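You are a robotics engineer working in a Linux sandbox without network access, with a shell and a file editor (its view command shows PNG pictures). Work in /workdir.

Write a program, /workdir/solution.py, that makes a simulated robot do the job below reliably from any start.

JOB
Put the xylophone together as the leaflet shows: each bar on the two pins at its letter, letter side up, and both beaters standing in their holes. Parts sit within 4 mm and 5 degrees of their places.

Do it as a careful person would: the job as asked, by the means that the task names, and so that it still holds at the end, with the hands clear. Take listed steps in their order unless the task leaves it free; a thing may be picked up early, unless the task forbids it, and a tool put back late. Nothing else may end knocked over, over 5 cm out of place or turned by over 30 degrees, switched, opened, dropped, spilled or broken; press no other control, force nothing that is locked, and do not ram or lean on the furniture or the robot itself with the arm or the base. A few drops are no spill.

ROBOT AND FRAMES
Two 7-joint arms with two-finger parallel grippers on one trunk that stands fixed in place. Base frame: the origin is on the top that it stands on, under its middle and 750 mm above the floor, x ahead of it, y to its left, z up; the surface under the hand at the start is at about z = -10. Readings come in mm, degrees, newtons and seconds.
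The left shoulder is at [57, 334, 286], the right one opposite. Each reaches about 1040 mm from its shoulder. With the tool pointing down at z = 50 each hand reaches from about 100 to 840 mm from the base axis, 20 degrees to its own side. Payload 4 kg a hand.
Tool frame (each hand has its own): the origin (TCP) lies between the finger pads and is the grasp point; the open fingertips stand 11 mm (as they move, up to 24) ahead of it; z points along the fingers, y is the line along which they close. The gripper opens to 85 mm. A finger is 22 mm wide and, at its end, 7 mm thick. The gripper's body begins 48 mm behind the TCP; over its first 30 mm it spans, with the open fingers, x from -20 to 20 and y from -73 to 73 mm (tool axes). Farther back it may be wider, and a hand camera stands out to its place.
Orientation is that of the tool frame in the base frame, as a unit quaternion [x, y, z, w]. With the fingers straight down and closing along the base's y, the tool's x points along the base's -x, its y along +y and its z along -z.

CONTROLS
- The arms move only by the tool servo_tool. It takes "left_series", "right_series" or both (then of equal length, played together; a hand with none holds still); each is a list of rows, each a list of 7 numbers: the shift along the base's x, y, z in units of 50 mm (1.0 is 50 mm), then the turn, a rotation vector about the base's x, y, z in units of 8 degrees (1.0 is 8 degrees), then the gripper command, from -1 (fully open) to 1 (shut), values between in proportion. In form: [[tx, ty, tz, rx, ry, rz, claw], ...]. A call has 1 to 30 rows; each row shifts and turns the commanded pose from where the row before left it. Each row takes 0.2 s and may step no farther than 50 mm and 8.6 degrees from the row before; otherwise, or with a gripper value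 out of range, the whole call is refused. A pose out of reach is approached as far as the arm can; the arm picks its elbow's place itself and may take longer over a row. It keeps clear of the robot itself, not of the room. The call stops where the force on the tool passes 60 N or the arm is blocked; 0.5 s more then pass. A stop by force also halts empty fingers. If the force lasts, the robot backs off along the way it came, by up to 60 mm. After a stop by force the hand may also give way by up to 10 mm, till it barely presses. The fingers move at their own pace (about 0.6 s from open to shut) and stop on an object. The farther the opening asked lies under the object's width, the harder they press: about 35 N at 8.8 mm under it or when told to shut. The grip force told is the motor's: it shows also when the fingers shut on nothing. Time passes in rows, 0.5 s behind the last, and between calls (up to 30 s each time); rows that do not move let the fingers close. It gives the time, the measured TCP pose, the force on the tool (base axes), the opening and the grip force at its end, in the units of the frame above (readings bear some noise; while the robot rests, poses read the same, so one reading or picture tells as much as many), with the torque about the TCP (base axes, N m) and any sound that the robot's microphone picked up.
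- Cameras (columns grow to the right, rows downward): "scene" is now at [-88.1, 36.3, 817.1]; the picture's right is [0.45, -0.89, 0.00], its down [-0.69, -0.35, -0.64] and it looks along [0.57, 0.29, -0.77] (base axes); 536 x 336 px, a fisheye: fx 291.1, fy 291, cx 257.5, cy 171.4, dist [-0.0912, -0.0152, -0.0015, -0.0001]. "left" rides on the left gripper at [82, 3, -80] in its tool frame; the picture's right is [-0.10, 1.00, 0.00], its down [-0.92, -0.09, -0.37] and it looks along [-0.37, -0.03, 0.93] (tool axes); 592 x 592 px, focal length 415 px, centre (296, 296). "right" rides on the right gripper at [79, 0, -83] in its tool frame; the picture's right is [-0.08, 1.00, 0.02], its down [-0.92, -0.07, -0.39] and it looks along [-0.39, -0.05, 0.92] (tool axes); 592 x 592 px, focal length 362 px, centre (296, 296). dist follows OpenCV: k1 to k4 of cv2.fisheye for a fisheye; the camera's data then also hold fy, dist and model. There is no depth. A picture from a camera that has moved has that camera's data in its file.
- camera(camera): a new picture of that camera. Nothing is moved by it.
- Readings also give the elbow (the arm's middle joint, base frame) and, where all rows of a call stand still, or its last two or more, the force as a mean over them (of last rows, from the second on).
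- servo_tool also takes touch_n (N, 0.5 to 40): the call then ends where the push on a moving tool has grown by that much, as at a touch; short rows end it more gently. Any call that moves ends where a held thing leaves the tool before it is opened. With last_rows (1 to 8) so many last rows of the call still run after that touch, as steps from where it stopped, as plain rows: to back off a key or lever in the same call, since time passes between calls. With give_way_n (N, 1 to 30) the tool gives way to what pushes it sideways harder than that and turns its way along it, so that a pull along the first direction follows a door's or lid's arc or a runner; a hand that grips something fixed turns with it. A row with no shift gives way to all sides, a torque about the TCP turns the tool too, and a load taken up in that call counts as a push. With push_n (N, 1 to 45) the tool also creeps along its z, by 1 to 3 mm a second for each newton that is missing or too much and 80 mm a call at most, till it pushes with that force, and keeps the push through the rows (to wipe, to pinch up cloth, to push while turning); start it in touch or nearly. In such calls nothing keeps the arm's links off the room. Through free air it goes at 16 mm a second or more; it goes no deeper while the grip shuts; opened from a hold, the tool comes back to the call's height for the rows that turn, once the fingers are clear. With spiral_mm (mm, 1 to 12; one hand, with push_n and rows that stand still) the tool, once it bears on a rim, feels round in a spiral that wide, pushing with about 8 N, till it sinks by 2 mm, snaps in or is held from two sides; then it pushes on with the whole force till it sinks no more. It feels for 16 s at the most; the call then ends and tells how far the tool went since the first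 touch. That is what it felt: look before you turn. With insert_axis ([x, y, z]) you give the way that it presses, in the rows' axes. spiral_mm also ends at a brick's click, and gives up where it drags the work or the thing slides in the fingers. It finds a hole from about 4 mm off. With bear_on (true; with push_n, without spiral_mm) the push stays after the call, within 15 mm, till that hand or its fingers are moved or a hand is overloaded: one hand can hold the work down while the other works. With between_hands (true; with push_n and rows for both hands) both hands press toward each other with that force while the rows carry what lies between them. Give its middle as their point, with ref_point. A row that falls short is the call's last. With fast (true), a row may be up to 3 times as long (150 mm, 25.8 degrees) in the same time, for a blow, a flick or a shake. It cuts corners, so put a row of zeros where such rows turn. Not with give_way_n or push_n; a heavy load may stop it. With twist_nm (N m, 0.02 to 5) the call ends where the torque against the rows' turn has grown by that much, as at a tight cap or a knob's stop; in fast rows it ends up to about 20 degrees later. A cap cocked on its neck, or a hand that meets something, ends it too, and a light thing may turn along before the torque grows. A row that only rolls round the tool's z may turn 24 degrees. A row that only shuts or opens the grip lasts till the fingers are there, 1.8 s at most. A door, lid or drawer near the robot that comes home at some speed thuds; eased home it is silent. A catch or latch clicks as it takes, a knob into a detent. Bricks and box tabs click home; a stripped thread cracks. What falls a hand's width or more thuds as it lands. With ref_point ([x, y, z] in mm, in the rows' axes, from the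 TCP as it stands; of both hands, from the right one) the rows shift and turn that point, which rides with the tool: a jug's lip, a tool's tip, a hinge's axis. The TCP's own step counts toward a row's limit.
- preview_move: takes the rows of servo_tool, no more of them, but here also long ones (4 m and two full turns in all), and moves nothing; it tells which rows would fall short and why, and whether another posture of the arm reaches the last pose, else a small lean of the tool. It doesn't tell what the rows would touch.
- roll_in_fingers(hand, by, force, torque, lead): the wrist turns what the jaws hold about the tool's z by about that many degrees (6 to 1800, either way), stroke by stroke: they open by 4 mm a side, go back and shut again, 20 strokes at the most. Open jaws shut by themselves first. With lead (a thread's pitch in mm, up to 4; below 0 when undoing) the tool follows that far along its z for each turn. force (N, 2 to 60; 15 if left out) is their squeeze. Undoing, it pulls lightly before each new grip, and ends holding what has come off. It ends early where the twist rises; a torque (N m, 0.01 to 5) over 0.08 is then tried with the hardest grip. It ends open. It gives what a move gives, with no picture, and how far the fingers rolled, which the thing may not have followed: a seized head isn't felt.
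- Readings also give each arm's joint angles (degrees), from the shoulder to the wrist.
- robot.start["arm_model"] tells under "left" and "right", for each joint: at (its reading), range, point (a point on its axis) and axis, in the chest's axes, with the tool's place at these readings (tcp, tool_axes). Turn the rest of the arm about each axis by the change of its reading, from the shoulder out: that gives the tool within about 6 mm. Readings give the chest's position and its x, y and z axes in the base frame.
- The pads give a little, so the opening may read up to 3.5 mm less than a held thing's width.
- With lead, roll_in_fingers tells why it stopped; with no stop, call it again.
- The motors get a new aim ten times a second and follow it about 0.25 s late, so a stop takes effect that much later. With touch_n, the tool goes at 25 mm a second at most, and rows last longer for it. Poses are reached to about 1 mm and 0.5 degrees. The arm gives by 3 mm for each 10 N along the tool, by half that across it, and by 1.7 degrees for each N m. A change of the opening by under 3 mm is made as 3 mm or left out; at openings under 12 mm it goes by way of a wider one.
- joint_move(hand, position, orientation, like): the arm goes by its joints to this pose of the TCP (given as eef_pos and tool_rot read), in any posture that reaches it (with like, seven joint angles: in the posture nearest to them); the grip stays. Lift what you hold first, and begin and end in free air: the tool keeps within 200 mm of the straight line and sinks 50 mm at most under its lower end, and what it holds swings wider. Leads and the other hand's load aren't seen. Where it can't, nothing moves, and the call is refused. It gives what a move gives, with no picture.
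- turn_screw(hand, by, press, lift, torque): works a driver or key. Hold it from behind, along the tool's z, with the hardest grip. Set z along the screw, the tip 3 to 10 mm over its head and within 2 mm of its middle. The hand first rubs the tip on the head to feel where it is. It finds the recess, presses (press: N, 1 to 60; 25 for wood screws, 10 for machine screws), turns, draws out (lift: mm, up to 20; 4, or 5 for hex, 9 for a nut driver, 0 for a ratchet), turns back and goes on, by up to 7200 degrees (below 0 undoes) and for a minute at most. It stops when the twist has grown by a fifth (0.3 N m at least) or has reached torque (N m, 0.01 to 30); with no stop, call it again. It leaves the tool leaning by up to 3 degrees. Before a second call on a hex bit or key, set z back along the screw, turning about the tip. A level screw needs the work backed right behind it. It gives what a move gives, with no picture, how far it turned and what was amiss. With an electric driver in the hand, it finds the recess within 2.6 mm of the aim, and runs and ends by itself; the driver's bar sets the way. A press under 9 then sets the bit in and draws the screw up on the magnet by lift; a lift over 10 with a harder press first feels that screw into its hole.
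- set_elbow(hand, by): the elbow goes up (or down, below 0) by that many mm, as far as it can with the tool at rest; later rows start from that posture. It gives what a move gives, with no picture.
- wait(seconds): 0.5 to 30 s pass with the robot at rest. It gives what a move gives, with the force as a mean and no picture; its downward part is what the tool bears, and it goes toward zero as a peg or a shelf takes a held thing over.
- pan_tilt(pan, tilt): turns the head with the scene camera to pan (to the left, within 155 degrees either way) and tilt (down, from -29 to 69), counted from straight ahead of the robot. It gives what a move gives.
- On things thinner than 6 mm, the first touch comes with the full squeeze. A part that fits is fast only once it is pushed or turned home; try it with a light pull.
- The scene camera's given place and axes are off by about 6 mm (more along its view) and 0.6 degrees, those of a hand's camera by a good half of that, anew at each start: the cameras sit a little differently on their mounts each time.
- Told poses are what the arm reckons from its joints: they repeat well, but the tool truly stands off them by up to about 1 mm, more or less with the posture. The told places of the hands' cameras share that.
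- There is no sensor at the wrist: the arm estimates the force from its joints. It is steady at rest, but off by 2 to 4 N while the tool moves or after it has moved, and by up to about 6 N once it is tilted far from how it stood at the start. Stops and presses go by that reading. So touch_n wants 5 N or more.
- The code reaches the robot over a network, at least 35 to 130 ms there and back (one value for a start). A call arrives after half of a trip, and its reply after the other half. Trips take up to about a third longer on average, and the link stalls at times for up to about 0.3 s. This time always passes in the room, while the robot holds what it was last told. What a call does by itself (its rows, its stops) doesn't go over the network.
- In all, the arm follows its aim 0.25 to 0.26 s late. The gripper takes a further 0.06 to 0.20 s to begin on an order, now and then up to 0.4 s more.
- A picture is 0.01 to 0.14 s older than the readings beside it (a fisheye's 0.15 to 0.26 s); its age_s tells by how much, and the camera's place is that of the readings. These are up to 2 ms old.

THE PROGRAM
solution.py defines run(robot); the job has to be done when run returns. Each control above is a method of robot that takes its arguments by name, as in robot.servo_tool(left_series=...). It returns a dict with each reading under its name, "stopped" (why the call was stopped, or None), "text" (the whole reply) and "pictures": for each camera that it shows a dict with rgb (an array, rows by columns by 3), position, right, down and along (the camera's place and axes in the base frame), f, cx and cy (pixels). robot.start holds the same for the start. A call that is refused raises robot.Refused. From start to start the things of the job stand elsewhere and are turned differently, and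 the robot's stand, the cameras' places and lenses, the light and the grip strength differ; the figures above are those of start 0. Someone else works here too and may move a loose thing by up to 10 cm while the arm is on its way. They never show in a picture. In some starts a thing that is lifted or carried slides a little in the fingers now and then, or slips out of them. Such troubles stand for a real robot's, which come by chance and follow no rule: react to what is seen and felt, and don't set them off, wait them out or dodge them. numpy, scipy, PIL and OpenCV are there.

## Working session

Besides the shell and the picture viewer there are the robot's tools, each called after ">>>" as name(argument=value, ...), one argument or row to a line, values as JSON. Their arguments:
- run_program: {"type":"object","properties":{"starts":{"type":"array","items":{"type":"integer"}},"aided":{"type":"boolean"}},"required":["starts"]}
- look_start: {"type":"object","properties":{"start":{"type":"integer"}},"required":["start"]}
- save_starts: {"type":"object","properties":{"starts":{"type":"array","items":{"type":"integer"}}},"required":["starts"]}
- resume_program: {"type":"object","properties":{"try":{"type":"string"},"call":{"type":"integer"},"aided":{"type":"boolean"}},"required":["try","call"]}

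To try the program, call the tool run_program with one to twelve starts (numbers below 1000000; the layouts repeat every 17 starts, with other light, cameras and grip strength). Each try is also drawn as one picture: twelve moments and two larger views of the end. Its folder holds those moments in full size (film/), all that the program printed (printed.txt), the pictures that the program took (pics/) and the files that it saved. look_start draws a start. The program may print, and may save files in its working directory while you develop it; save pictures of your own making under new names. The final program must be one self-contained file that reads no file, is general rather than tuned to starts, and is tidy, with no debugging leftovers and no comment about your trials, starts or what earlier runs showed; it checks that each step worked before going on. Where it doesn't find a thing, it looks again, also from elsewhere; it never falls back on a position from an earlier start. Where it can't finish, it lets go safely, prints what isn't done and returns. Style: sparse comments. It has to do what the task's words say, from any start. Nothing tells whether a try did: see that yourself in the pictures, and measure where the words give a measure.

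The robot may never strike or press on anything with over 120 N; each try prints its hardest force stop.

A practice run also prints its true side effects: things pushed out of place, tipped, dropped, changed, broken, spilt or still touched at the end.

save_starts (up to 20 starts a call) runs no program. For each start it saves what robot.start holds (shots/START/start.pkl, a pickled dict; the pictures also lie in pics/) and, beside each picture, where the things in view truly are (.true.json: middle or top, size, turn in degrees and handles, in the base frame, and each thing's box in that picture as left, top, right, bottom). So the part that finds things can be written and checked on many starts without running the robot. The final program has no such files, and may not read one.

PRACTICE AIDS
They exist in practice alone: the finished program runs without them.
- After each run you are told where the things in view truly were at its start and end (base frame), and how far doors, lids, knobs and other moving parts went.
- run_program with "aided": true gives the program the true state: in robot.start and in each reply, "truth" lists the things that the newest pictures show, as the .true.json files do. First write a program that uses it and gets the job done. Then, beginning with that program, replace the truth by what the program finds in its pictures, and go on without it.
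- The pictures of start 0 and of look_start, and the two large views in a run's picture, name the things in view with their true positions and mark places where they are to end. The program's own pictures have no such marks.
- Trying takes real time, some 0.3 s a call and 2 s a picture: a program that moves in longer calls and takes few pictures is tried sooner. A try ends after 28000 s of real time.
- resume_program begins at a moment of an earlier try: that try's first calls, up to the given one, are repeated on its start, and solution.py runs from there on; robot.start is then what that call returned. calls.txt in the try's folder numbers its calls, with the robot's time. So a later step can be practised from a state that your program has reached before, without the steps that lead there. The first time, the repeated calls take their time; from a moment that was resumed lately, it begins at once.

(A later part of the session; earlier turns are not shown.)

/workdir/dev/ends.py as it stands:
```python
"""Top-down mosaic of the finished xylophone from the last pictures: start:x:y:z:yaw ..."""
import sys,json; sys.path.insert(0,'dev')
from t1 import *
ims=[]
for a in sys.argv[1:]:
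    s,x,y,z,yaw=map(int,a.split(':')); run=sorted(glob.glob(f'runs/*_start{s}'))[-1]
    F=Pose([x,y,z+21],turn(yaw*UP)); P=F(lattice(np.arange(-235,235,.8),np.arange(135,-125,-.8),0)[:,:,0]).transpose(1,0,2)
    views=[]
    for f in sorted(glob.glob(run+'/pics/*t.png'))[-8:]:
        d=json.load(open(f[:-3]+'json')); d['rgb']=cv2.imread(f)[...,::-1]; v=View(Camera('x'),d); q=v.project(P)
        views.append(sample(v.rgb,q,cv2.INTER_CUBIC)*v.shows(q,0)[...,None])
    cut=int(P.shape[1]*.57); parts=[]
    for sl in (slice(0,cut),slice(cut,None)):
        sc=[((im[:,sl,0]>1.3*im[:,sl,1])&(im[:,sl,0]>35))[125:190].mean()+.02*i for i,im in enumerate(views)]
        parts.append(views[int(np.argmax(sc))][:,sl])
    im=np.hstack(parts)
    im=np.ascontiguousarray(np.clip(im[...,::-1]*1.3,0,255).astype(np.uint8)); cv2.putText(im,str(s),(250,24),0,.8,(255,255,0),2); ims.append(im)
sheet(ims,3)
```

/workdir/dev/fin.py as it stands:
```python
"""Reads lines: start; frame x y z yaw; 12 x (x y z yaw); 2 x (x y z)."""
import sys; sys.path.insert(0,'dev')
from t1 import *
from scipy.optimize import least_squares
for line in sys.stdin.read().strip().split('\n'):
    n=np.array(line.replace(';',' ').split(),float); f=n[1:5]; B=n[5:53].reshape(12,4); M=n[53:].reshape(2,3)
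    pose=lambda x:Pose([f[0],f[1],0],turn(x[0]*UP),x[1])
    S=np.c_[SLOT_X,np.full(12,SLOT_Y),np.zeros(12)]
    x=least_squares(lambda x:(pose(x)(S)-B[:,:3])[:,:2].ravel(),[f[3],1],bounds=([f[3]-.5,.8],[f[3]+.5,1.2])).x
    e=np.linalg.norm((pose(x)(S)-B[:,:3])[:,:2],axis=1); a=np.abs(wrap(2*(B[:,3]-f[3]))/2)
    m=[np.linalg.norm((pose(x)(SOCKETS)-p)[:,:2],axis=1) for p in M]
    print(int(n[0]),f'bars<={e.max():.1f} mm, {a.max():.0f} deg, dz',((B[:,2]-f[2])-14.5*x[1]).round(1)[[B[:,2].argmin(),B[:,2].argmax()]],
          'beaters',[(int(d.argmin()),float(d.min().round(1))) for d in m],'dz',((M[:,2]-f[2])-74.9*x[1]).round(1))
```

View /workdir/dev/m.png

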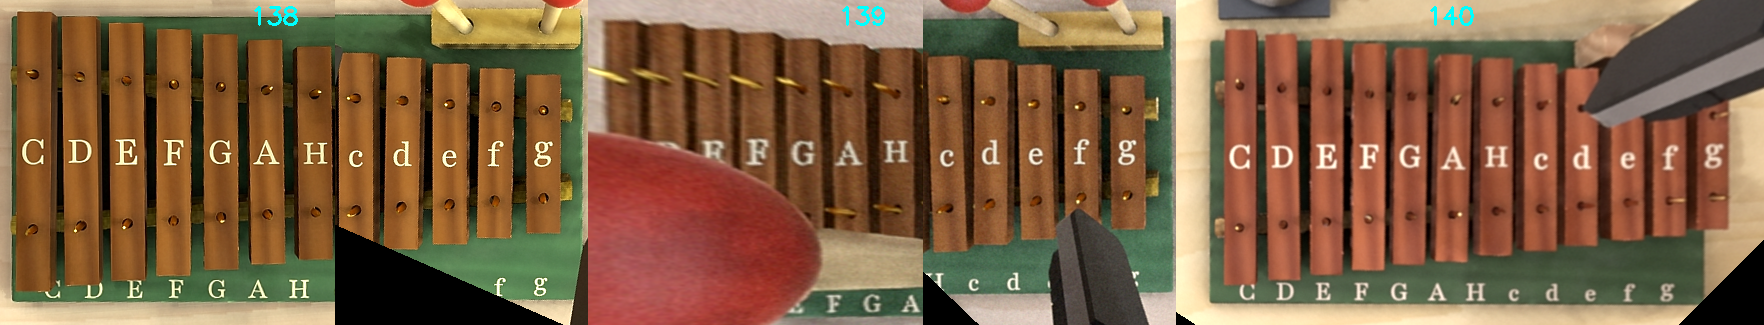

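>>> run_program(
  starts=[141,142,143],
)

```text
start 141: the program ran to its end; ended at 834 s after 576 calls; force stops 0; side effects: none; picture: runs/049_start141/film.png
truly, at the start (base frame, mm): xylophone frame middle [257.0, -107.0, 32.0], turned -86.0 degrees; low c note bar middle [200.0, 208.0, 6.0], turned 88.0 degrees; low d note bar middle [217.0, -432.0, 6.0], turned -83.0 degrees; low e note bar middle [165.0, -607.0, 6.0], turned 87.0 degrees; low f note bar middle [339.0, 214.0, 6.0], turned -176.0 degrees; low g note bar middle [567.0, 147.0, 6.0], turned 80.0 degrees; low a note bar middle [282.0, -376.0, 6.0], turned 99.0 degrees; low h note bar middle [275.0, -547.0, 6.0], turned -102.0 degrees; high c note bar middle [234.0, -499.0, 6.0], turned 78.0 degrees; high d note bar middle [286.0, 327.0, 6.0], turned 112.0 degrees; high e note bar middle [272.0, 409.0, 6.0], turned 67.0 degrees; high f note bar middle [170.0, 144.0, 6.0], turned 94.0 degrees; high g note bar middle [204.0, 263.0, 6.0], turned 89.0 degrees; beater middle [423.0, -504.0, 18.0], turned 18.0 degrees; beater middle [470.0, -492.0, 8.0], turned -159.0 degrees; leaflet middle [545.0, -149.0, 126.0], turned -71.0 degrees
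truly, at the end (base frame, mm): xylophone frame middle [257.0, -107.0, 32.0], turned -86.0 degrees; low c note bar middle [255.0, 70.0, 46.0], turned -86.0 degrees; low d note bar middle [256.0, 38.0, 46.0], turned -86.0 degrees; low e note bar middle [258.0, 5.0, 46.0], turned -86.0 degrees; low f note bar middle [260.0, -26.0, 46.0], turned -86.0 degrees; low g note bar middle [264.0, -58.0, 46.0], turned -86.0 degrees; low a note bar middle [265.0, -91.0, 46.0], turned -88.0 degrees; low h note bar middle [267.0, -123.0, 46.0], turned -87.0 degrees; high c note bar middle [268.0, -155.0, 46.0], turned -85.0 degrees; high d note bar middle [271.0, -187.0, 46.0], turned -86.0 degrees; high e note bar middle [273.0, -220.0, 46.0], turned -85.0 degrees; high f note bar middle [276.0, -252.0, 46.0], turned -87.0 degrees; high g note bar middle [279.0, -283.0, 46.0], turned -86.0 degrees; beater middle [362.0, -224.0, 103.0], turned -173.0 degrees; beater middle [368.0, -281.0, 103.0], turned 83.0 degrees
Setback with beater: its hole is neither seen nor felt.
Setback with beater: it is not seen in the jaws.

start 142: the program ran to its end; ended at 818 s after 562 calls; force stops 0; side effects: none; picture: runs/049_start142/film.png
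truly, at the start (base frame, mm): xylophone frame middle [305.0, -132.0, 33.0], turned 90.0 degrees; low c note bar middle [186.0, -552.0, 6.0], turned 72.0 degrees; low d note bar middle [248.0, -502.0, 6.0], turned -94.0 degrees; low e note bar middle [268.0, 173.0, 6.0], turned 89.0 degrees; low f note bar middle [256.0, 126.0, 6.0], turned 90.0 degrees; low g note bar middle [227.0, 243.0, 6.0], turned -94.0 degrees; low a note bar middle [226.0, -400.0, 6.0], turned -86.0 degrees; low h note bar middle [329.0, -642.0, 6.0], turned 78.0 degrees; high c note bar middle [273.0, 306.0, 6.0], turned -81.0 degrees; high d note bar middle [523.0, 179.0, 6.0], turned 172.0 degrees; high e note bar middle [251.0, -456.0, 6.0], turned 87.0 degrees; high f note bar middle [413.0, 189.0, 6.0], turned -14.0 degrees; high g note bar middle [233.0, 402.0, 6.0], turned -78.0 degrees; beater middle [405.0, -480.0, 18.0], turned -20.0 degrees; beater middle [447.0, -500.0, 18.0], turned 160.0 degrees; leaflet middle [552.0, -158.0, 130.0], turned -91.0 degrees
truly, at the end (base frame, mm): xylophone frame middle [305.0, -132.0, 33.0], turned 90.0 degrees; low c note bar middle [297.0, -321.0, 48.0], turned 90.0 degrees; low d note bar middle [296.0, -286.0, 48.0], turned 90.0 degrees; low e note bar middle [296.0, -251.0, 48.0], turned 91.0 degrees; low f note bar middle [295.0, -217.0, 48.0], turned 89.0 degrees; low g note bar middle [297.0, -183.0, 48.0], turned 90.0 degrees; low a note bar middle [295.0, -149.0, 48.0], turned 90.0 degrees; low h note bar middle [296.0, -115.0, 48.0], turned 90.0 degrees; high c note bar middle [296.0, -81.0, 48.0], turned 89.0 degrees; high d note bar middle [296.0, -45.0, 48.0], turned 90.0 degrees; high e note bar middle [296.0, -11.0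, 48.0], turned 91.0 degrees; high f note bar middle [296.0, 24.0, 48.0], turned 90.0 degrees; high g note bar middle [295.0, 57.0, 48.0], turned 90.0 degrees; beater middle [201.0, 0.0, 109.0], turned -40.0 degrees; beater middle [200.0, 60.0, 109.0], turned 126.0 degrees

start 143: the program ran to its end; ended at 623 s after 473 calls; force stops 0; side effects: none; picture: runs/049_start143/film.png
truly, at the start (base frame, mm): xylophone frame middle [328.0, 99.0, 33.0], turned -98.0 degrees; low c note bar middle [243.0, 550.0, 6.0], turned -64.0 degrees; low d note bar middle [218.0, -333.0, 6.0], turned 89.0 degrees; low e note bar middle [229.0, -209.0, 6.0], turned 98.0 degrees; low f note bar middle [435.0, 428.0, 6.0], turned 3.0 degrees; low g note bar middle [271.0, -277.0, 6.0], turned -85.0 degrees; low a note bar middle [261.0, 421.0, 6.0], turned 82.0 degrees; low h note bar middle [298.0, 482.0, 6.0], turned -103.0 degrees; high c note bar middle [274.0, 362.0, 6.0], turned -94.0 degrees; high d note bar middle [163.0, -423.0, 6.0], turned 58.0 degrees; high e note bar middle [553.0, 374.0, 6.0], turned -6.0 degrees; high g note bar middle [123.0, -152.0, 6.0], turned -95.0 degrees; beater middle [429.0, -266.0, 18.0], turned 114.0 degrees; beater middle [462.0, -295.0, 8.0], turned -53.0 degrees; leaflet middle [589.0, 49.0, 139.0], turned -91.0 degrees; beater rest middle [408.0, -312.0, 10.0], turned -119.0 degrees
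truly, at the end (base frame, mm): xylophone frame middle [328.0, 99.0, 33.0], turned -98.0 degrees; low c note bar middle [359.0, 276.0, 47.0], turned -98.0 degrees; low d note bar middle [355.0, 243.0, 47.0], turned -97.0 degrees; low e note bar middle [351.0, 211.0, 47.0], turned -97.0 degrees; low f note bar middle [347.0, 179.0, 47.0], turned -97.0 degrees; low g note bar middle [344.0, 145.0, 47.0], turned -97.0 degrees; low a note bar middle [339.0, 113.0, 47.0], turned -98.0 degrees; low h note bar middle [334.0, 81.0, 47.0], turned -97.0 degrees; high c note bar middle [330.0, 49.0, 47.0], turned -97.0 degrees; high d note bar middle [326.0, 17.0, 47.0], turned -99.0 degrees; high e note bar middle [322.0, -16.0, 47.0], turned -98.0 degrees; high f note bar middle [317.0, -49.0, 47.0], turned -98.0 degrees; high g note bar middle [313.0, -82.0, 47.0], turned -98.0 degrees; beater middle [401.0, -94.0, 105.0], turned 179.0 degrees; beater middle [410.0, -39.0, 105.0], turned -43.0 degrees
```

```bash
cd /workdir && cmp solution.py dev/final_v4.py && python3 dev/fin.py <<E
141; 257 -107 32 -86; 255 70 46 -86 256 38 46 -86 258 5 46 -86 260 -26 46 -86 264 -58 46 -86 265 -91 46 -88 267 -123 46 -87 268 -155 46 -85 271 -187 46 -86 273 -220 46 -85 276 -252 46 -87 279 -283 46 -86; 362 -224 103 368 -281 103
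142; 305 -132 33 90; 297 -321 48 90 296 -286 48 90 296 -251 48 91 295 -217 48 89 297 -183 48 90 295 -149 48 90 296 -115 48 90 296 -81 48 89 296 -45 48 90 296 -11 48 91 296 24 48 90 295 57 48 90; 201 0 109 200 60 109
143; 328 99 33 -98; 359 276 47 -98 355 243 47 -97 351 211 47 -97 347 179 47 -97 344 145 47 -97 339 113 47 -98 334 81 47 -97 330 49 47 -97 326 17 47 -99 322 -16 47 -98 317 -49 47 -98 313 -82 47 -98; 401 -94 105 410 -39 105
E
sed -i 's/\.mean()+\.02\*i for/.mean()+.045*i for/' dev/ends.py
python3 dev/ends.py 139:277:-99:27:-75 141:257:-107:32:-86 142:305:-132:33:90 143:328:99:33:-98
ls runs/049_start141/pics/*.png | tail -60 | xargs -n1 basename | tr '\n' ' '; tail -150 runs/049_start141/calls.txt | cut -c1-110 | head -5
```

```text
141 bars<=2.2 mm, 2 deg, dz [0.2 0.2] beaters [(0, 0.5), (1, 2.1)] dz [-0. -0.]
142 bars<=1.8 mm, 1 deg, dz [0.3 0.3] beaters [(0, 0.8), (1, 1.1)] dz [0.3 0.3]
143 bars<=2.2 mm, 1 deg, dz [0. 0.] beaters [(1, 1.6), (0, 1.1)] dz [-0.1 -0.1]
319_right.png 327_left.png 331_left.png 338_left.png 340_left.png 344_left.png 356_right.png 360_right.png 367_right.png 369_right.png 373_right.png 379_right.png 382_right.png 389_right.png 391_right.png 395_right.png 399_right.png 403_right.png 407_right.png 410_right.png 418_right.png 421_right.png 425_right.png 428_right.png 436_right.png 439_right.png 457_right.png 463_scene.png 465_scene.png 469_right.png 473_right.png 476_right.png 480_right.png 483_right.png 492_right.png 495_right.png 504_right.png 507_right.png 516_right.png 522_right.png 525_right.png 535_right.png 538_right.png 545_right.png 559_right.png 565_scene.png 567_scene.png 571_right.png 576_right.png 580_right.png 583_right.png 587_right.png 590_right.png 598_right.png 602_right.png 609_right.png 612_right.png 615_right.png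 620_right.png 623_right.png 427 619.3 s servo_tool
428 619.3 s camera
429 619.4 s preview_move
430 621.3 s servo_tool
431 621.4 s camera
```

View /workdir/dev/m.png

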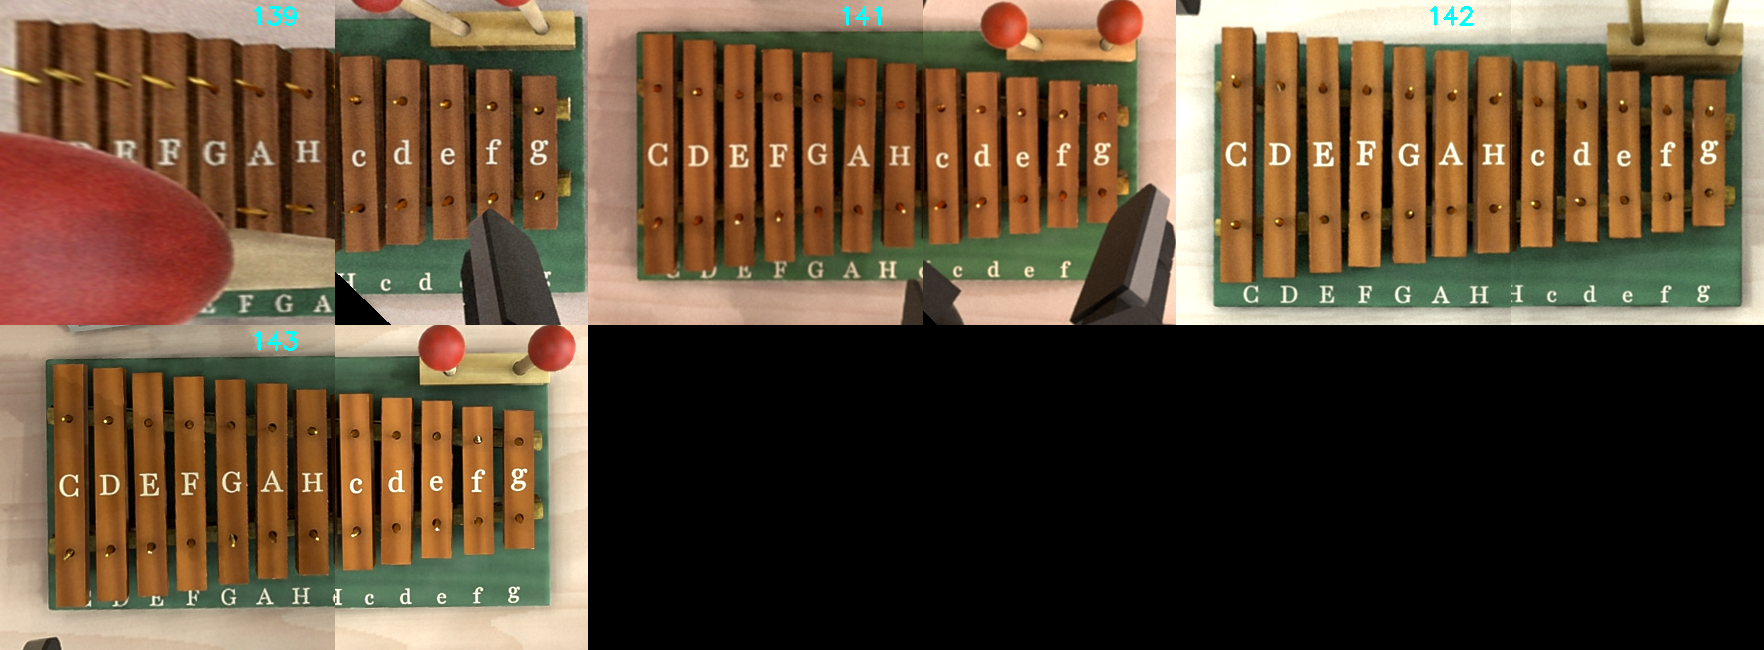

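```bash
cd /workdir && grep -n "def \|^class " src/i_job.py && grep -n "neither seen nor felt\|not seen in the jaws" src/*.py
```

```text
3:class Job:
4:    def __init__(self, robot):
12:    def use(self, name):
21:    def view_from(self, hand, tool):
25:    def any_view(self, hand, tools, awkward=20, room=25):
35:    def glance(self, pan):
39:    def overview(self, *known):
52:    def lookouts(self, name, farther=False):
57:    def views_of(self, hand, target, angles):
67:    def measure(self):
96:    def in_the_open(self, view, thing):
99:    def notice_bars(self, view):
108:    def notice_beaters(self, view):
118:    def search(self, found):
135:    def choose(self, grasps, marks, distance=70):
151:    def reach_for(self, hand, grasp, lies_right):
165:    def grip(self, hand, grasp, width, load, radius):
177:    def lay_down(self, hand, goal):
190:    def advance_bar(self, k):
210:    def study_bar(self, k, place):
229:    def look_for_bar(self, k):
239:    def approach_bar(self, hand, grasp, k):
251:    def take_bar(self, hand, grasp, k, fit=fit_held_bar):
252:        def lies_right(view):
261:    def turn_bar(self, hand, grasp, k):
291:    def relay_bar(self, hand, grasp, k):
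296:    def drag_bar(self, hand, grasp, _):
311:    def slot_in_view(self, view, bar, k):
326:    def line_up_bar(self, hand, grasp, k, height):
343:    def mount_bar(self, hand, grasp, k):
367:    def advance_beater(self):
384:    def study_beater(self, rough):
405:    def take_beater(self, hand, grasp):
406:        def lies_right(view):
417:    def relay_beater(self, hand, grasp, _):
420:    def measure_held_beater(self, hand, grasp, hover):
432:    def insert_beater(self, hand, grasp, socket):
456:    def stand_beater(self, hand, grasp, socket):
467:    def inspect_socket(self, hand, socket):
485:    def straighten_beater(self):
501:    def frame_fits(self, guesses):
509:    def relocate_frame(self):
524:    def inspect_bars(self):
538:    def recover(self):
558:    def insist(self, what, step, done, attempts=12):
576:    def assemble(self):
586:    def inspect(self):
593:    def undone(self):
598:    def clear_hands(self):
602:def run(robot):
src/i_job.py:275:            raise Trouble("it is not seen in the jaws")
src/i_job.py:332:                raise Trouble("it is not seen in the jaws")
src/i_job.py:429:                raise Trouble("it is not seen in the jaws")
src/i_job.py:453:                raise Trouble("its hole is neither seen nor felt")
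```

```bash
cd /workdir && sed -n 367,500p src/i_job.py && sed -n 538,612p src/i_job.py && python3 - <<'E'
import cv2,glob,numpy as np
fs=[f'runs/049_start141/pics/{n}_right.png' for n in (418,421,425,428,436,439,457,469,473,476)]+sorted(glob.glob('runs/048_start139/pics/*t.png'))[-2:]
ims=[]
for f in fs:
    im=cv2.resize(cv2.imread(f),(440,440),interpolation=cv2.INTER_AREA); cv2.putText(im,f[14:17]+' '+f.split('/')[-1],(5,22),0,.7,(255,255,0),2); ims.append(im)
cv2.imwrite('dev/m.png',np.vstack([np.hstack(ims[i:i+4]) for i in range(0,12,4)]))
E
```

```text
    def advance_beater(self):
        table = self.table
        self.search(lambda: table.beaters)
        rough, socket = next_beater(table)
        beater = self.study_beater(rough)
        for ways, act, marks, distance in ((beater_grasps, self.stand_beater, [CROWN, TIP], 0),
                                           (beater_relayings, self.relay_beater, [CROWN], 70),
                                           (beater_grasps, self.stand_beater, [CROWN], 0)):
            grasp = self.choose(ways(table, beater, socket), marks, distance)
            if grasp:
                log("  ", ways.__name__, socket)  #D
                hand = self.hands[grasp.name]
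                self.take_beater(hand, grasp)
                act(hand, grasp, socket)
                return
        raise NoWay("no hand can take it")

    def study_beater(self, rough):
        """Measures the beater's height and slope from both of its sides."""
        table, hand, views, beater = self.table, self.use(nearer_hand(rough(TIP / 2))), [], None
        hand.opening, body = 0.0, rough(np.linspace(CROWN, TIP, 6))
        for side in (1, -1):
            tools = [hand.viewpoint(rough([-80, side * aside, 0]), distance, heading(rough.R[:, 0]) + yaw, lean)
                     for yaws in ((0, 180), (90, 270)) for aside in (85, 55, 130) for distance in (250, 310, 380)
                     for yaw in yaws for lean in (0, 15, -15)]
            views += self.any_view(hand, [tool for tool in tools
                                          if hand.sees(tool.inverse()(body)) and not table.hides(tool(hand.eye.camera.p), body)])
        for view in views:
            for seen in self.notice_beaters(view):
                if len(views) == 2 and np.linalg.norm(seen.p - rough.p) < 25:
                    beater = beater or fit_lying_beater(views, seen, view.camera.p)
        table.beaters = [other for other in table.beaters if np.linalg.norm(other.p - rough.p) >= 25]
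        if not beater:
            raise Trouble("it is not where it was seen")
        log("   studied", beater(TIP * 0.46), np.degrees(np.arccos(beater.R[2, 0])))  #D
        table.beaters.append(beater)
        return beater

    def take_beater(self, hand, grasp):
        def lies_right(view):
            seen = first(fit_beater([view], beater, [3, 3, 0.2, 0.01, 0.1, 2], (14, 10, 6, 4, 3), needed)
                         for needed in ((8, 35, 0), (0, 35, 6)))
            return seen and apart(seen, beater, [0 * TIP, TIP / 2]) < 5

        beater = grasp.start
        if not lies_right(self.view_from(hand, backed_off(grasp.tool_at(beater), 70))):
            raise Trouble("it is not where it was seen")
        self.reach_for(hand, grasp, lies_right)
        self.grip(hand, grasp, 2 * SHAFT_RADIUS * beater.scale, np.linspace(0 * TIP, TIP + [7, 0, 0], 14), 8.0)

    def relay_beater(self, hand, grasp, _):
        self.lay_down(hand, grasp.goal)

    def measure_held_beater(self, hand, grasp, hover):
        """Measures the hold with the tip seen against the green board, near the pose `hover`."""
        table, sight = self.table, hover.R @ (grasp.hold(TIP) - hand.eye.camera.p)
        behind = (hover @ grasp.hold)(TIP)
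        behind += sight * (table.frame(BOARD_TOP * UP)[2] - behind[2]) / sight[2]
        backdrops = table.frame([[55, 100, BOARD_TOP], [185, -82, BOARD_TOP], [135, SLOT_Y, BOARD_TOP]])
        for view in self.any_view(hand, [hover.shifted(backdrop - behind) for backdrop in backdrops] + [hover], 60, 8):
            beater = fit_held_beater(view, hand.pose() @ grasp.hold, hand.pose()([0, 0, 18]))
            if not beater:
                raise Trouble("it is not seen in the jaws")
            grasp.hold = hand.pose().inverse() @ beater

    def insert_beater(self, hand, grasp, socket):
        """Whether the beater went to the bottom of its socket."""
        table, lift = self.table, (SOCKET_DEPTH + 42) * UP
        self.measure_held_beater(hand, grasp, grasp.tool_at(grasp.goal).shifted(lift))
        view = self.view_from(hand, grasp.tool_at(grasp.goal).shifted(lift))
        held = hand.pose() @ grasp.hold
        seen = fit_beater([view], held, [3, 0.5, 3, 0.01, 0.01, 0.01], (8, 5, 3), (16, 0, 0))
        if not seen or np.linalg.norm(seen.p - held.p) > 2:
            return False
        frame = fit_socket(view, table.frame, socket) or table.frame
        seat = grasp.tool_at(grasp.goal).shifted(frame.p - table.frame.p)
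        hand.move([seat.shifted((SOCKET_DEPTH + 10) * UP)], 10.0)
        hand.push([seat.shifted(-6 * UP)], 3.0, touch_n=7)
        log("   down", hand.pose().p - seat.p, hand.reading("wrist_force"))  #D
        if hand.pose().p[2] - seat.p[2] > 6:
            hand.push([hand.aim] * 2, 1.0, push_n=8, spiral_mm=5, insert_axis=[0, 0, -1])
            log("   spiral", hand.pose().p - seat.p, hand.reading("wrist_force"))  #D
        home = -3.5 < hand.pose().p[2] - seat.p[2] < 6
        if not home:
            hand.push([seat.shifted(lift)], 10.0)
            if frame is table.frame:
                raise Trouble("its hole is neither seen nor felt")
        return home

    def stand_beater(self, hand, grasp, socket):
        self.frame_in_doubt = True
        if not any(self.insert_beater(hand, grasp, socket) for _ in range(3)):
            raise Trouble("it did not go into its hole")
        self.frame_in_doubt = False
        hand.let_go(24)
        hand.push([backed_off(hand.aim, 50)], 15.0)
        self.inspect_socket(hand, socket)
        if socket not in self.table.standing:
            raise Trouble("it does not stand in its hole")

    def inspect_socket(self, hand, socket):
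        """Notes whether a beater stands in the socket, and how far its ball is from upright."""
        table, place = self.table, self.table.socket(socket)
        table.standing.add(socket)
        backdrop, toward = table.frame(SOCKETS[socket] * [1, 1.5, 0]), heading(place.p - shoulder(hand.name))
        tools = [hand.viewpoint(place.p, distance, toward + swing, lean)
                 for distance in (200, 280) for swing in (0, 45, -45, 90, -90) for lean in (0, 15, 30, 45)]
        tools.sort(key=lambda tool: rod_distance(place.p, backdrop, tool(hand.eye.camera.p)) + strain(hand.name, tool))
        for view in (view for skip in range(3) for view in self.any_view(hand, tools[skip::3])):
            beater = fit_standing_ball(view, place)
            log("   ball", beater and beater.p - place.p)  #D
            if beater:
                table.offsets[socket] = (beater.p - place.p) * [1, 1, 0]
                if np.linalg.norm(table.offsets[socket]) < 3.8:
                    table.upright.add(socket)
                return
        table.standing.remove(socket)

    def straighten_beater(self):
        """Eases a leaning beater's ball back over its socket, in the notch between the fingers' edges."""
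        table = self.table
        socket = min(table.standing - table.upright)
        hand = self.use(nearer_hand(table.ball(socket)))
        self.inspect_socket(hand, socket)
        if socket in table.standing - table.upright:
            tool, push = easing(table, hand.name, socket)
            hand.opening = NOTCH * table.frame.scale
            hand.travel(table, backed_off(tool, 50))
            hand.move([tool], 5.0, touch_n=8)
            hand.move([tool.shifted(push)] * 3 + [tool.shifted(push - 6 * unit(push))], 1.0)
            hand.move([tool, backed_off(tool, 50)], 10.0)

    # ---- the whole

    def recover(self):
        """Draws the hands back and lays down what they still hold."""
        for hand in sorted(self.hands.values(), key=lambda hand: bool(hand.grasp)):
            if not hand.parked:
                self.rig.look("scene"); hand.look()  #D
                if hand.grasp and hand.reading("finger_gap") > 4:
                    self.tried.append(hand.grasp)
                    self.hands[opposite(hand.name)].park()
                    hand.push([within_reach(hand.name, hand.aim.shifted(np.clip(300 - hand.aim.p[2], 0, 50) * UP))], 20.0)
                    self.lay_down(hand, hand.grasp.start)
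                else:
                    hand.let_go(hand.opening)
                    hand.push([within_reach(hand.name, backed_off(hand.aim, np.clip(320 - hand.aim.p[2], 0, 50)))], 20.0)
                self.mishap = hand.aim([0, 0, 70])
        if isinstance(self.setback, NoWay):
            self.use(None)
        if self.frame_in_doubt:
            self.frame_in_doubt = False
            self.relocate_frame()

    def insist(self, what, step, done, attempts=12):
        """Repeats the step until its work is done, and notes what last went wrong."""
        self.troubles.setdefault(what, "it is not in its place")
        for _ in range(attempts):
            if done():
                return
            try:
                if self.setback:
                    self.recover()
                self.setback = None
                step()
            except (Trouble, ArithmeticError, ValueError) as trouble:
                log("TROUBLE", trouble if isinstance(trouble, Trouble) else traceback.format_exc())  #D
                print(f"Setback with {what}: {trouble}.")
                self.troubles[what] = self.setback = trouble
                if isinstance(trouble, NotFound):
                    return

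    def assemble(self):
        table = self.table
        for k in range(12):
            log("BAR", NOTES[k])  #D
            self.insist(f"bar {NOTES[k]}", lambda: self.advance_bar(k), lambda: k in table.seated)
        for count in (1, 2):
            log("BEATER", count)  #D
            self.insist("beater", self.advance_beater, lambda: len(table.standing) >= count)
            self.insist("beater", self.straighten_beater, lambda: table.standing == table.upright)

    def inspect(self):
        table = self.table
        log("BEATER UP")  #D
        self.insist("bars", self.inspect_bars, lambda: False, 1)
        table.standing, table.upright = {0, 1}, set()
        self.insist("beater", self.straighten_beater, lambda: table.standing == table.upright)

    def undone(self):
        if not self.measured:
            return ["frame"]
        return [f"bar {NOTES[k]}" for k in range(12) if k not in self.table.seated] + ["beater"] * (2 - len(self.table.upright))

    def clear_hands(self):
        self.insist("hands", lambda: self.use(None), lambda: all(hand.parked for hand in self.hands.values()), 3)


def run(robot):
    job = Job(robot)
    job.insist("frame", job.measure, lambda: job.measured, 3)
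    for _ in range(2):
        if job.measured and job.undone():
            job.assemble()
            job.inspect()
    job.clear_hands()
    for what in job.undone():
        print(f"Not done: {what} ({job.troubles[what]}).")
```

View /workdir/dev/m.png

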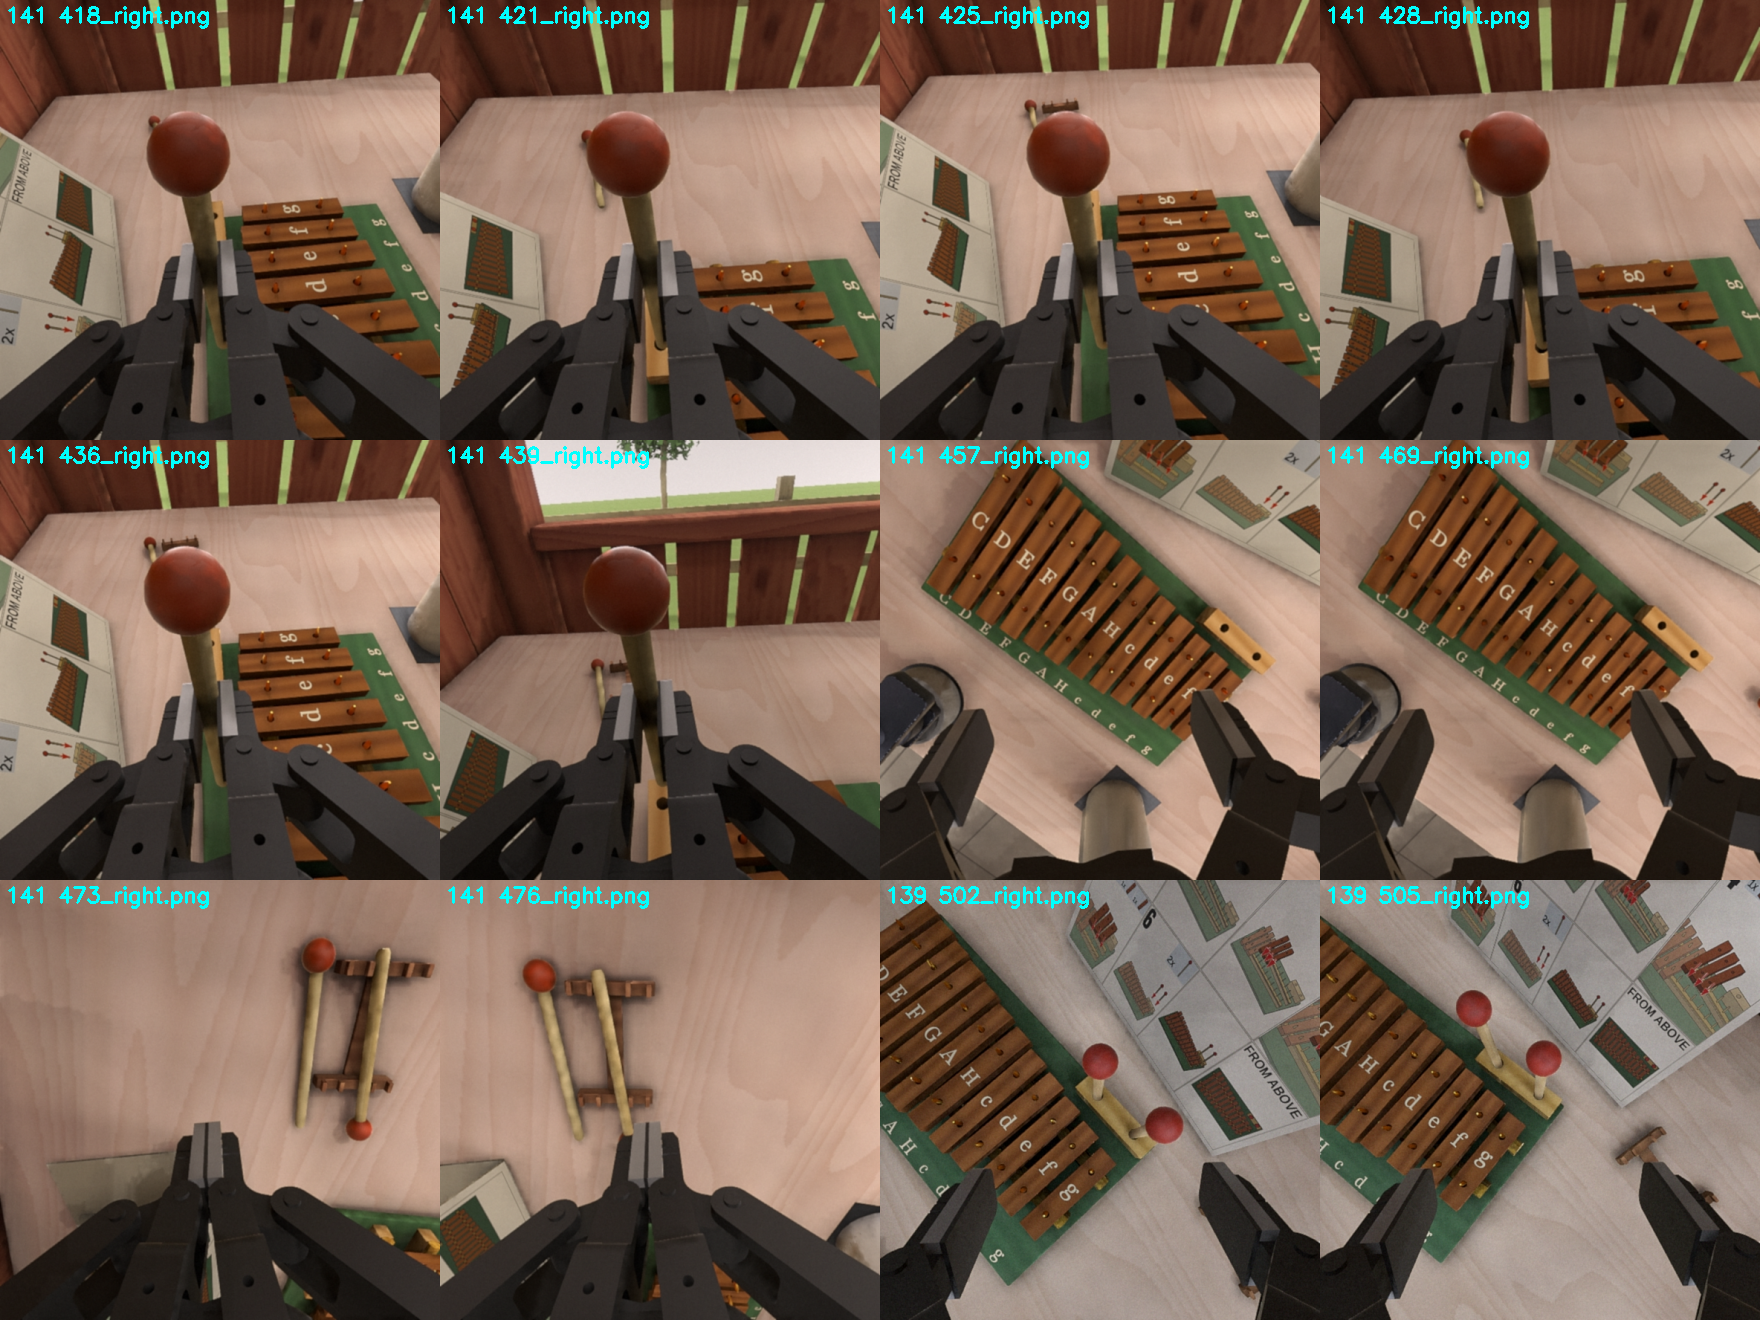

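```bash
cd /workdir && cmp solution.py dev/final_v4.py && cat src/e_beaters.py && grep -n "def fit_socket" -A28 src/c_frame.py; ls runs/048_start139/film | head -20; sed -n 380,415p runs/049_start141/calls.txt | cut -c1-200
```

```text
# ---------------------------------------------------------------- beaters
# A beater's own axes: origin in the middle of its ball, x from the tip to the ball.

CROWN, TIP = points([BALL_RADIUS, -SHAFT_LENGTH], 0, 0)


def beater_pose(ball, axis, scale):
    across = unit(np.cross(UP, axis))
    return Pose(ball, np.c_[unit(axis), across, np.cross(unit(axis), across)], scale)


def ball_outline(middle, radius, eye, count):
    sight = unit(eye - middle)
    across = unit(np.cross(sight, [1, 0, 0]))
    sine = radius / np.linalg.norm(eye - middle)
    outward = circle(count)[:, :2] @ [across, np.cross(sight, across)] * np.sqrt(max(1 - sine ** 2, 0)) + sine * sight
    return np.stack([middle + radius * outward, np.cross(sight, outward), outward])


def shaft_outline(eye):
    sight = unit(eye * [0, 1, 1])
    sine = SHAFT_RADIUS / max(np.hypot(*eye[1:]), SHAFT_RADIUS)
    sides = [sine * sight + side * np.sqrt(1 - sine ** 2) * np.cross(sight, [1, 0, 0]) for side in (1, -1)]
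    return np.concatenate([segment(0.97 * TIP + SHAFT_RADIUS * out, 0.12 * TIP + SHAFT_RADIUS * out, out, 40) for out in sides], 1)


def tip_outline(eye):
    """The end of the shaft is bevelled; of the bevel's two rims, the one that stands out farther is seen."""
    _, tangent, outward = ball_outline(TIP, 0, eye, 48)
    radial = unit(outward * [0, 1, 1])
    end, shoulder_rim = TIP + 3.5 * radial, TIP + [2.5, 0, 0] + SHAFT_RADIUS * radial
    P = np.where(((end - shoulder_rim) * outward).sum(1, keepdims=True) > 0, end, shoulder_rim)
    return np.stack([P, tangent, outward])[:, outward[:, 0] < 0.6 * outward[:, 0].min()]


class BeaterMatch(Match):
    """Outlines of a beater's ball, shaft and tip found in a view near where they are expected."""

    def __init__(self, view, beater, reach):
        super().__init__(view)
        eye = beater.inverse()(view.camera.p)
        ball = ball_outline(0 * UP, BALL_RADIUS, eye, 40)
        found, n, strength = view.edges(view.rgb, beater, ball, reach)
        inner, outer = sample(view.redness, np.stack([0.8 * found + 0.2 * view.project(beater.p) - n, found + 3 * n]))
        self.add(ball[0], found, n, (strength > 2.5) & (inner > outer + 0.12))
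        own = np.median(view.read(view.tones, beater(np.linspace(0.2 * TIP, 0.95 * TIP, 30))), 0)
        for outline, faintest in ((shaft_outline(eye), 0.018), (tip_outline(eye), 0.06)):
            found, n, strength = view.edges(view.tones, beater, outline, reach)
            unlike = np.abs(sample(view.tones, found - 2.5 * n) - own)
            self.add(outline[0], found, n, (strength > faintest) & (unlike < [0.6, 0.7, 0.6]).all(1))


def fit_beater(views, beater, sigma, reaches, needed):
    """The pose that suits the views best; None unless each shows what is needed of ball, shaft and tip, or of the ball alone."""
    x = np.zeros(6)
    for reach in reaches:
        matches = [BeaterMatch(view, beater.nudged(x), reach) for view in views]
        for match in matches:
            del match.groups[len(needed):]
        x = robust_step(lambda y: np.concatenate([match.residuals(beater.nudged(y)) for match in matches]), x, sigma, reach / 3)
    support = np.min([match.support(beater.nudged(x)) for match in matches], 0)
    log("   beater fit", x, support)  #D
    return beater.nudged(x) if (support >= needed).all() else None


def find_balls(view, z):
    """Points on the level z where a round spot is much redder than its surroundings."""
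    plane = view.ground(z, 1.5, 270)
    q = view.project(plane)
    redness = sample(view.redness, q)
    ring = cv2.circle(np.zeros((25, 25), np.float32), (12, 12), 12, 1)
    disc = cv2.getStructuringElement(cv2.MORPH_ELLIPSE, (9, 9))
    contrast = (cv2.erode(redness, disc) - cv2.filter2D(redness, -1, ring / ring.sum())) * view.shows(q, 10)
    for i, j in np.argwhere((contrast > 0.3) & (contrast == cv2.dilate(contrast, np.ones((21, 21))))):
        ball = plane[i, j]
        level = np.median(view.read(view.redness, ball + 5 * circle(12))) - min(contrast[i, j] / 2, 0.35)
        for _ in range(3):
            spot = (np.linalg.norm(plane - ball, axis=2) < 17) & (redness > level)
            ball = plane[spot].mean(0) if spot.any() else ball
        if (view.read(view.redness, ball + 20 * circle(36)) > level).mean() < 0.35:
            yield ball


def shaft_axes(view, ball, scale):
    """The likeliest directions of a pale shaft that ends in the ball: the tone steps sharply at both its sides."""
    axes = circle(540)
    line = ball - axes[:, None] * np.linspace(22, 145, 25)[:, None] * scale
    strip = line[:, :, None] + np.cross(UP, axes)[:, None, None] * np.linspace(-8.25, 8.25, 12)[:, None]
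    steps = np.linalg.norm(ramp(np.diff(view.read(view.tones, strip), axis=2), 0.15).mean(1), axis=2)
    score = steps[:, :4].max(1) * steps[:, -4:].max(1)
    above = view.read(view.tones, line) - np.median(view.read(view.tones, ball + 7 * circle(12)), 0)
    pale = ((above[..., 0] > -0.1) & (above[..., 1] < -0.9)).mean(1) > 0.7
    peaks = np.flatnonzero(pale & (score == np.max([np.roll(score * pale, by) for by in range(-4, 5)], 0)))
    return axes[peaks[np.argsort(-score[peaks])[:3]]]


def beater_with(view, ball, scale):
    """The lying beater that this ball belongs to, or None."""
    return first(fit_beater([view], beater_pose(ball, axis, scale), [6, 6, 6, 0.01, 3, 4], (6, 5, 4, 3, 2, 2), (22, 58, 0))
                 for axis in shaft_axes(view, ball, scale))


def fit_lying_beater(views, seen, eye):
    """The beater from two views; `seen` is from one, taken at `eye`, which leaves its height and slope open."""
    def raised(point, by):
        return point + by * (eye - point) / (eye - point)[2]

    rises = sorted(itertools.product((0, -12, 12), range(-60, 61, 12)), key=np.linalg.norm)
    guesses = (beater_pose(raised(seen.p, ball), raised(seen.p, ball) - raised(seen(TIP), tip), seen.scale) for ball, tip in rises)
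    fitted = first(fit_beater(views, guess, [10, 10, 10, 0.01, 6, 6], (10, 8, 6, 4, 3, 2, 2), (20, 50, 0)) for guess in guesses)
    return fitted and beater_pose(fitted.p, fitted.R[:, 0], fitted.scale)


def fit_held_beater(view, expected, grip):
    """The beater between the jaws, where it may have slid along or swung about the point `grip`."""
    def slipped(along, angle):
        R = turn(angle * expected.R[:, 1])
        return Pose(grip + R @ (expected([along, 0, 0]) - grip), R @ expected.R, expected.scale)

    slips = sorted(itertools.product(range(-24, 25, 6), range(-24, 25, 4)), key=np.linalg.norm)
    with_tip = first(fit_beater([view], slipped(*slip), [5, 0.7, 5, 0.01, 5, 0.7], (16, 10, 6, 4, 3), (18, 20, 8))
                     for slip in slips)
    return with_tip or fit_beater([view], expected, [5, 0.7, 1, 0.01, 0.1, 0.7], (16, 10, 6, 4, 3), (25, 20, 0))


def fit_standing_ball(view, place):
    """The standing beater whose ball the view shows near that of `place`, or None."""
    rim, shifts = ball_outline(0 * UP, BALL_RADIUS, place.inverse()(view.camera.p), 24)[0], points(*[np.arange(-20, 21, 2)] * 2, 0)
    inner, outer = (view.read(view.redness, place(size * rim) + shifts[:, None]) for size in (0.75, 1.2))
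    score = ramp(inner - outer, 0.4).mean(1)
    guess = place.shifted(shifts[score.argmax()])
    return fit_beater([view], guess, [0.3, 6, 6, 0.01, 0.01, 0.01], (8, 6, 4, 3), [22]) if score.max() > 0.55 else None


def spot_rest(view, near, frame):
    """Pose of the beaters' rest, which is darker and browner than the table, or None if it isn't near that point."""
    own = np.vstack([points([-52, -48, 48, 52], np.linspace(-33, 33, 10), 12), points(np.linspace(-40, 40, 8), [-5, 5], 4)])
    around = np.vstack([points([-62, 62], np.linspace(-33, 33, 8), 7), points([-50, 50], [-42, 42], 7),
                        points([-37, 37], [-32, -24, -16, 16, 24, 32], 7), points([-24, -8, 8, 24], [-12, 12], 2)])
    brown = view.tones @ np.float32([-0.7, 0.5, 0.5])
    plain = view.project(near + points(np.arange(-90, 91, 6), np.arange(-90, 91, 6), 0))
    light = sample(view.light, plain)
    level = np.median(sample(brown, plain[light >= np.median(light)])) + 0.38

    def score(P):
        q = view.project(P)
        seen = ramp(sample(brown, q) - level, 0.15) * view.shows(q)
        return (seen[:, :len(own)].mean(1) - seen[:, len(own):].mean(1)) / 2

    likeness, rest = search_on_table(score, np.vstack([own, around]), frame.p[2], near[:2, None] + [-75, 75],
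                                     [(0, 60), (60, 120), (120, 180)], (frame.scale, frame.scale + 0.001))
    log("   rest", likeness, rest.p, heading(rest.R[:, 0]))  #D
    return rest if likeness > 0.5 else None


113:def fit_socket(view, frame, socket):
114-    """The frame, shifted so that this socket's rim lies where the view shows it; None if it isn't seen."""
115-    def shifted(x):
116-        return frame.shifted(frame.R @ x)
117-
118-    outline = np.stack([SOCKETS[socket] + SOCKET_RADIUS * circle(40), np.cross(UP, circle(40)), circle(40)])
119-    shifts = points(np.arange(-7, 7.1), np.arange(-7, 7.1), 0)
120-    inner, outer = (view.read(view.light, frame(outline[0] + by * outline[2] + shifts[:, None])) + 5 for by in (-2, 2))
121-    x = shifts[ramp(1 - inner / outer, 0.3).mean(1).argmax()]
122-    for reach in (4, 3, 2):
123-        found, n, strength = view.edges(view.light, shifted(x), outline, reach)
124-        match = Match(view)
125-        match.add(outline[0], found, n, strength > 4)
126-        x = robust_step(lambda y: match.residuals(shifted(y)), x, [10, 10, 0.01], reach / 3)
127-    log("   socket", x, match.support(shifted(x)))  #D
128-    return shifted(x) if match.support(shifted(x))[0] >= 22 else None
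129-
130-
131-def slid(frame, x):
132-    return frame.nudged(np.r_[x[:3], 0, 0, x[3]])
133-
134-
135-def calibrate(views, frame, reaches):
136-    """Fits the frame's pose and scale together with the mounts of both hand cameras; also returns the least support."""
137-    def unpack(x):
138-        fitted = slid(frame, x)
139-        fitted.scale += x[4] / 100
140-        mounts = dict(zip(sources, x[5:17].reshape(2, 6)))
141-        return fitted, mounts, [v.told.nudged(mounts[v.source] + own) for v, own in zip(views, x[17:].reshape(-1, 6))]
00_0s.png
01_23s.png
02_57s.png
03_81s.png
04_117s.png
05_148s.png
06_205s.png
07_258s.png
08_326s.png
09_406s.png
10_562s.png
11_628s.png
380 514.0 s preview_move
381 516.2 s servo_tool
382 516.2 s camera
383 517.3 s preview_move
384 519.5 s servo_tool
385 519.5 s camera
386 520.9 s servo_tool
387 522.7 s servo_tool
388 539.8 s servo_tool
389 541.4 s servo_tool
390 541.4 s preview_move
391 543.6 s servo_tool
392 543.6 s camera
393 544.6 s preview_move
394 547.1 s servo_tool
395 547.2 s camera
396 548.5 s servo_tool
397 551.1 s servo_tool
398 568.2 s servo_tool
399 570.2 s servo_tool
400 571.3 s servo_tool
401 571.4 s preview_move
402 576.1 s servo_tool
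403 579.2 s servo_tool
404 583.5 s servo_tool
405 585.7 s servo_tool
406 587.0 s servo_tool
407 588.4 s servo_tool
408 588.4 s preview_move
409 591.7 s servo_tool
410 593.4 s servo_tool
411 595.7 s set_elbow
412 595.7 s camera
413 597.6 s set_elbow
414 597.7 s preview_move
415 598.6 s servo_tool
```

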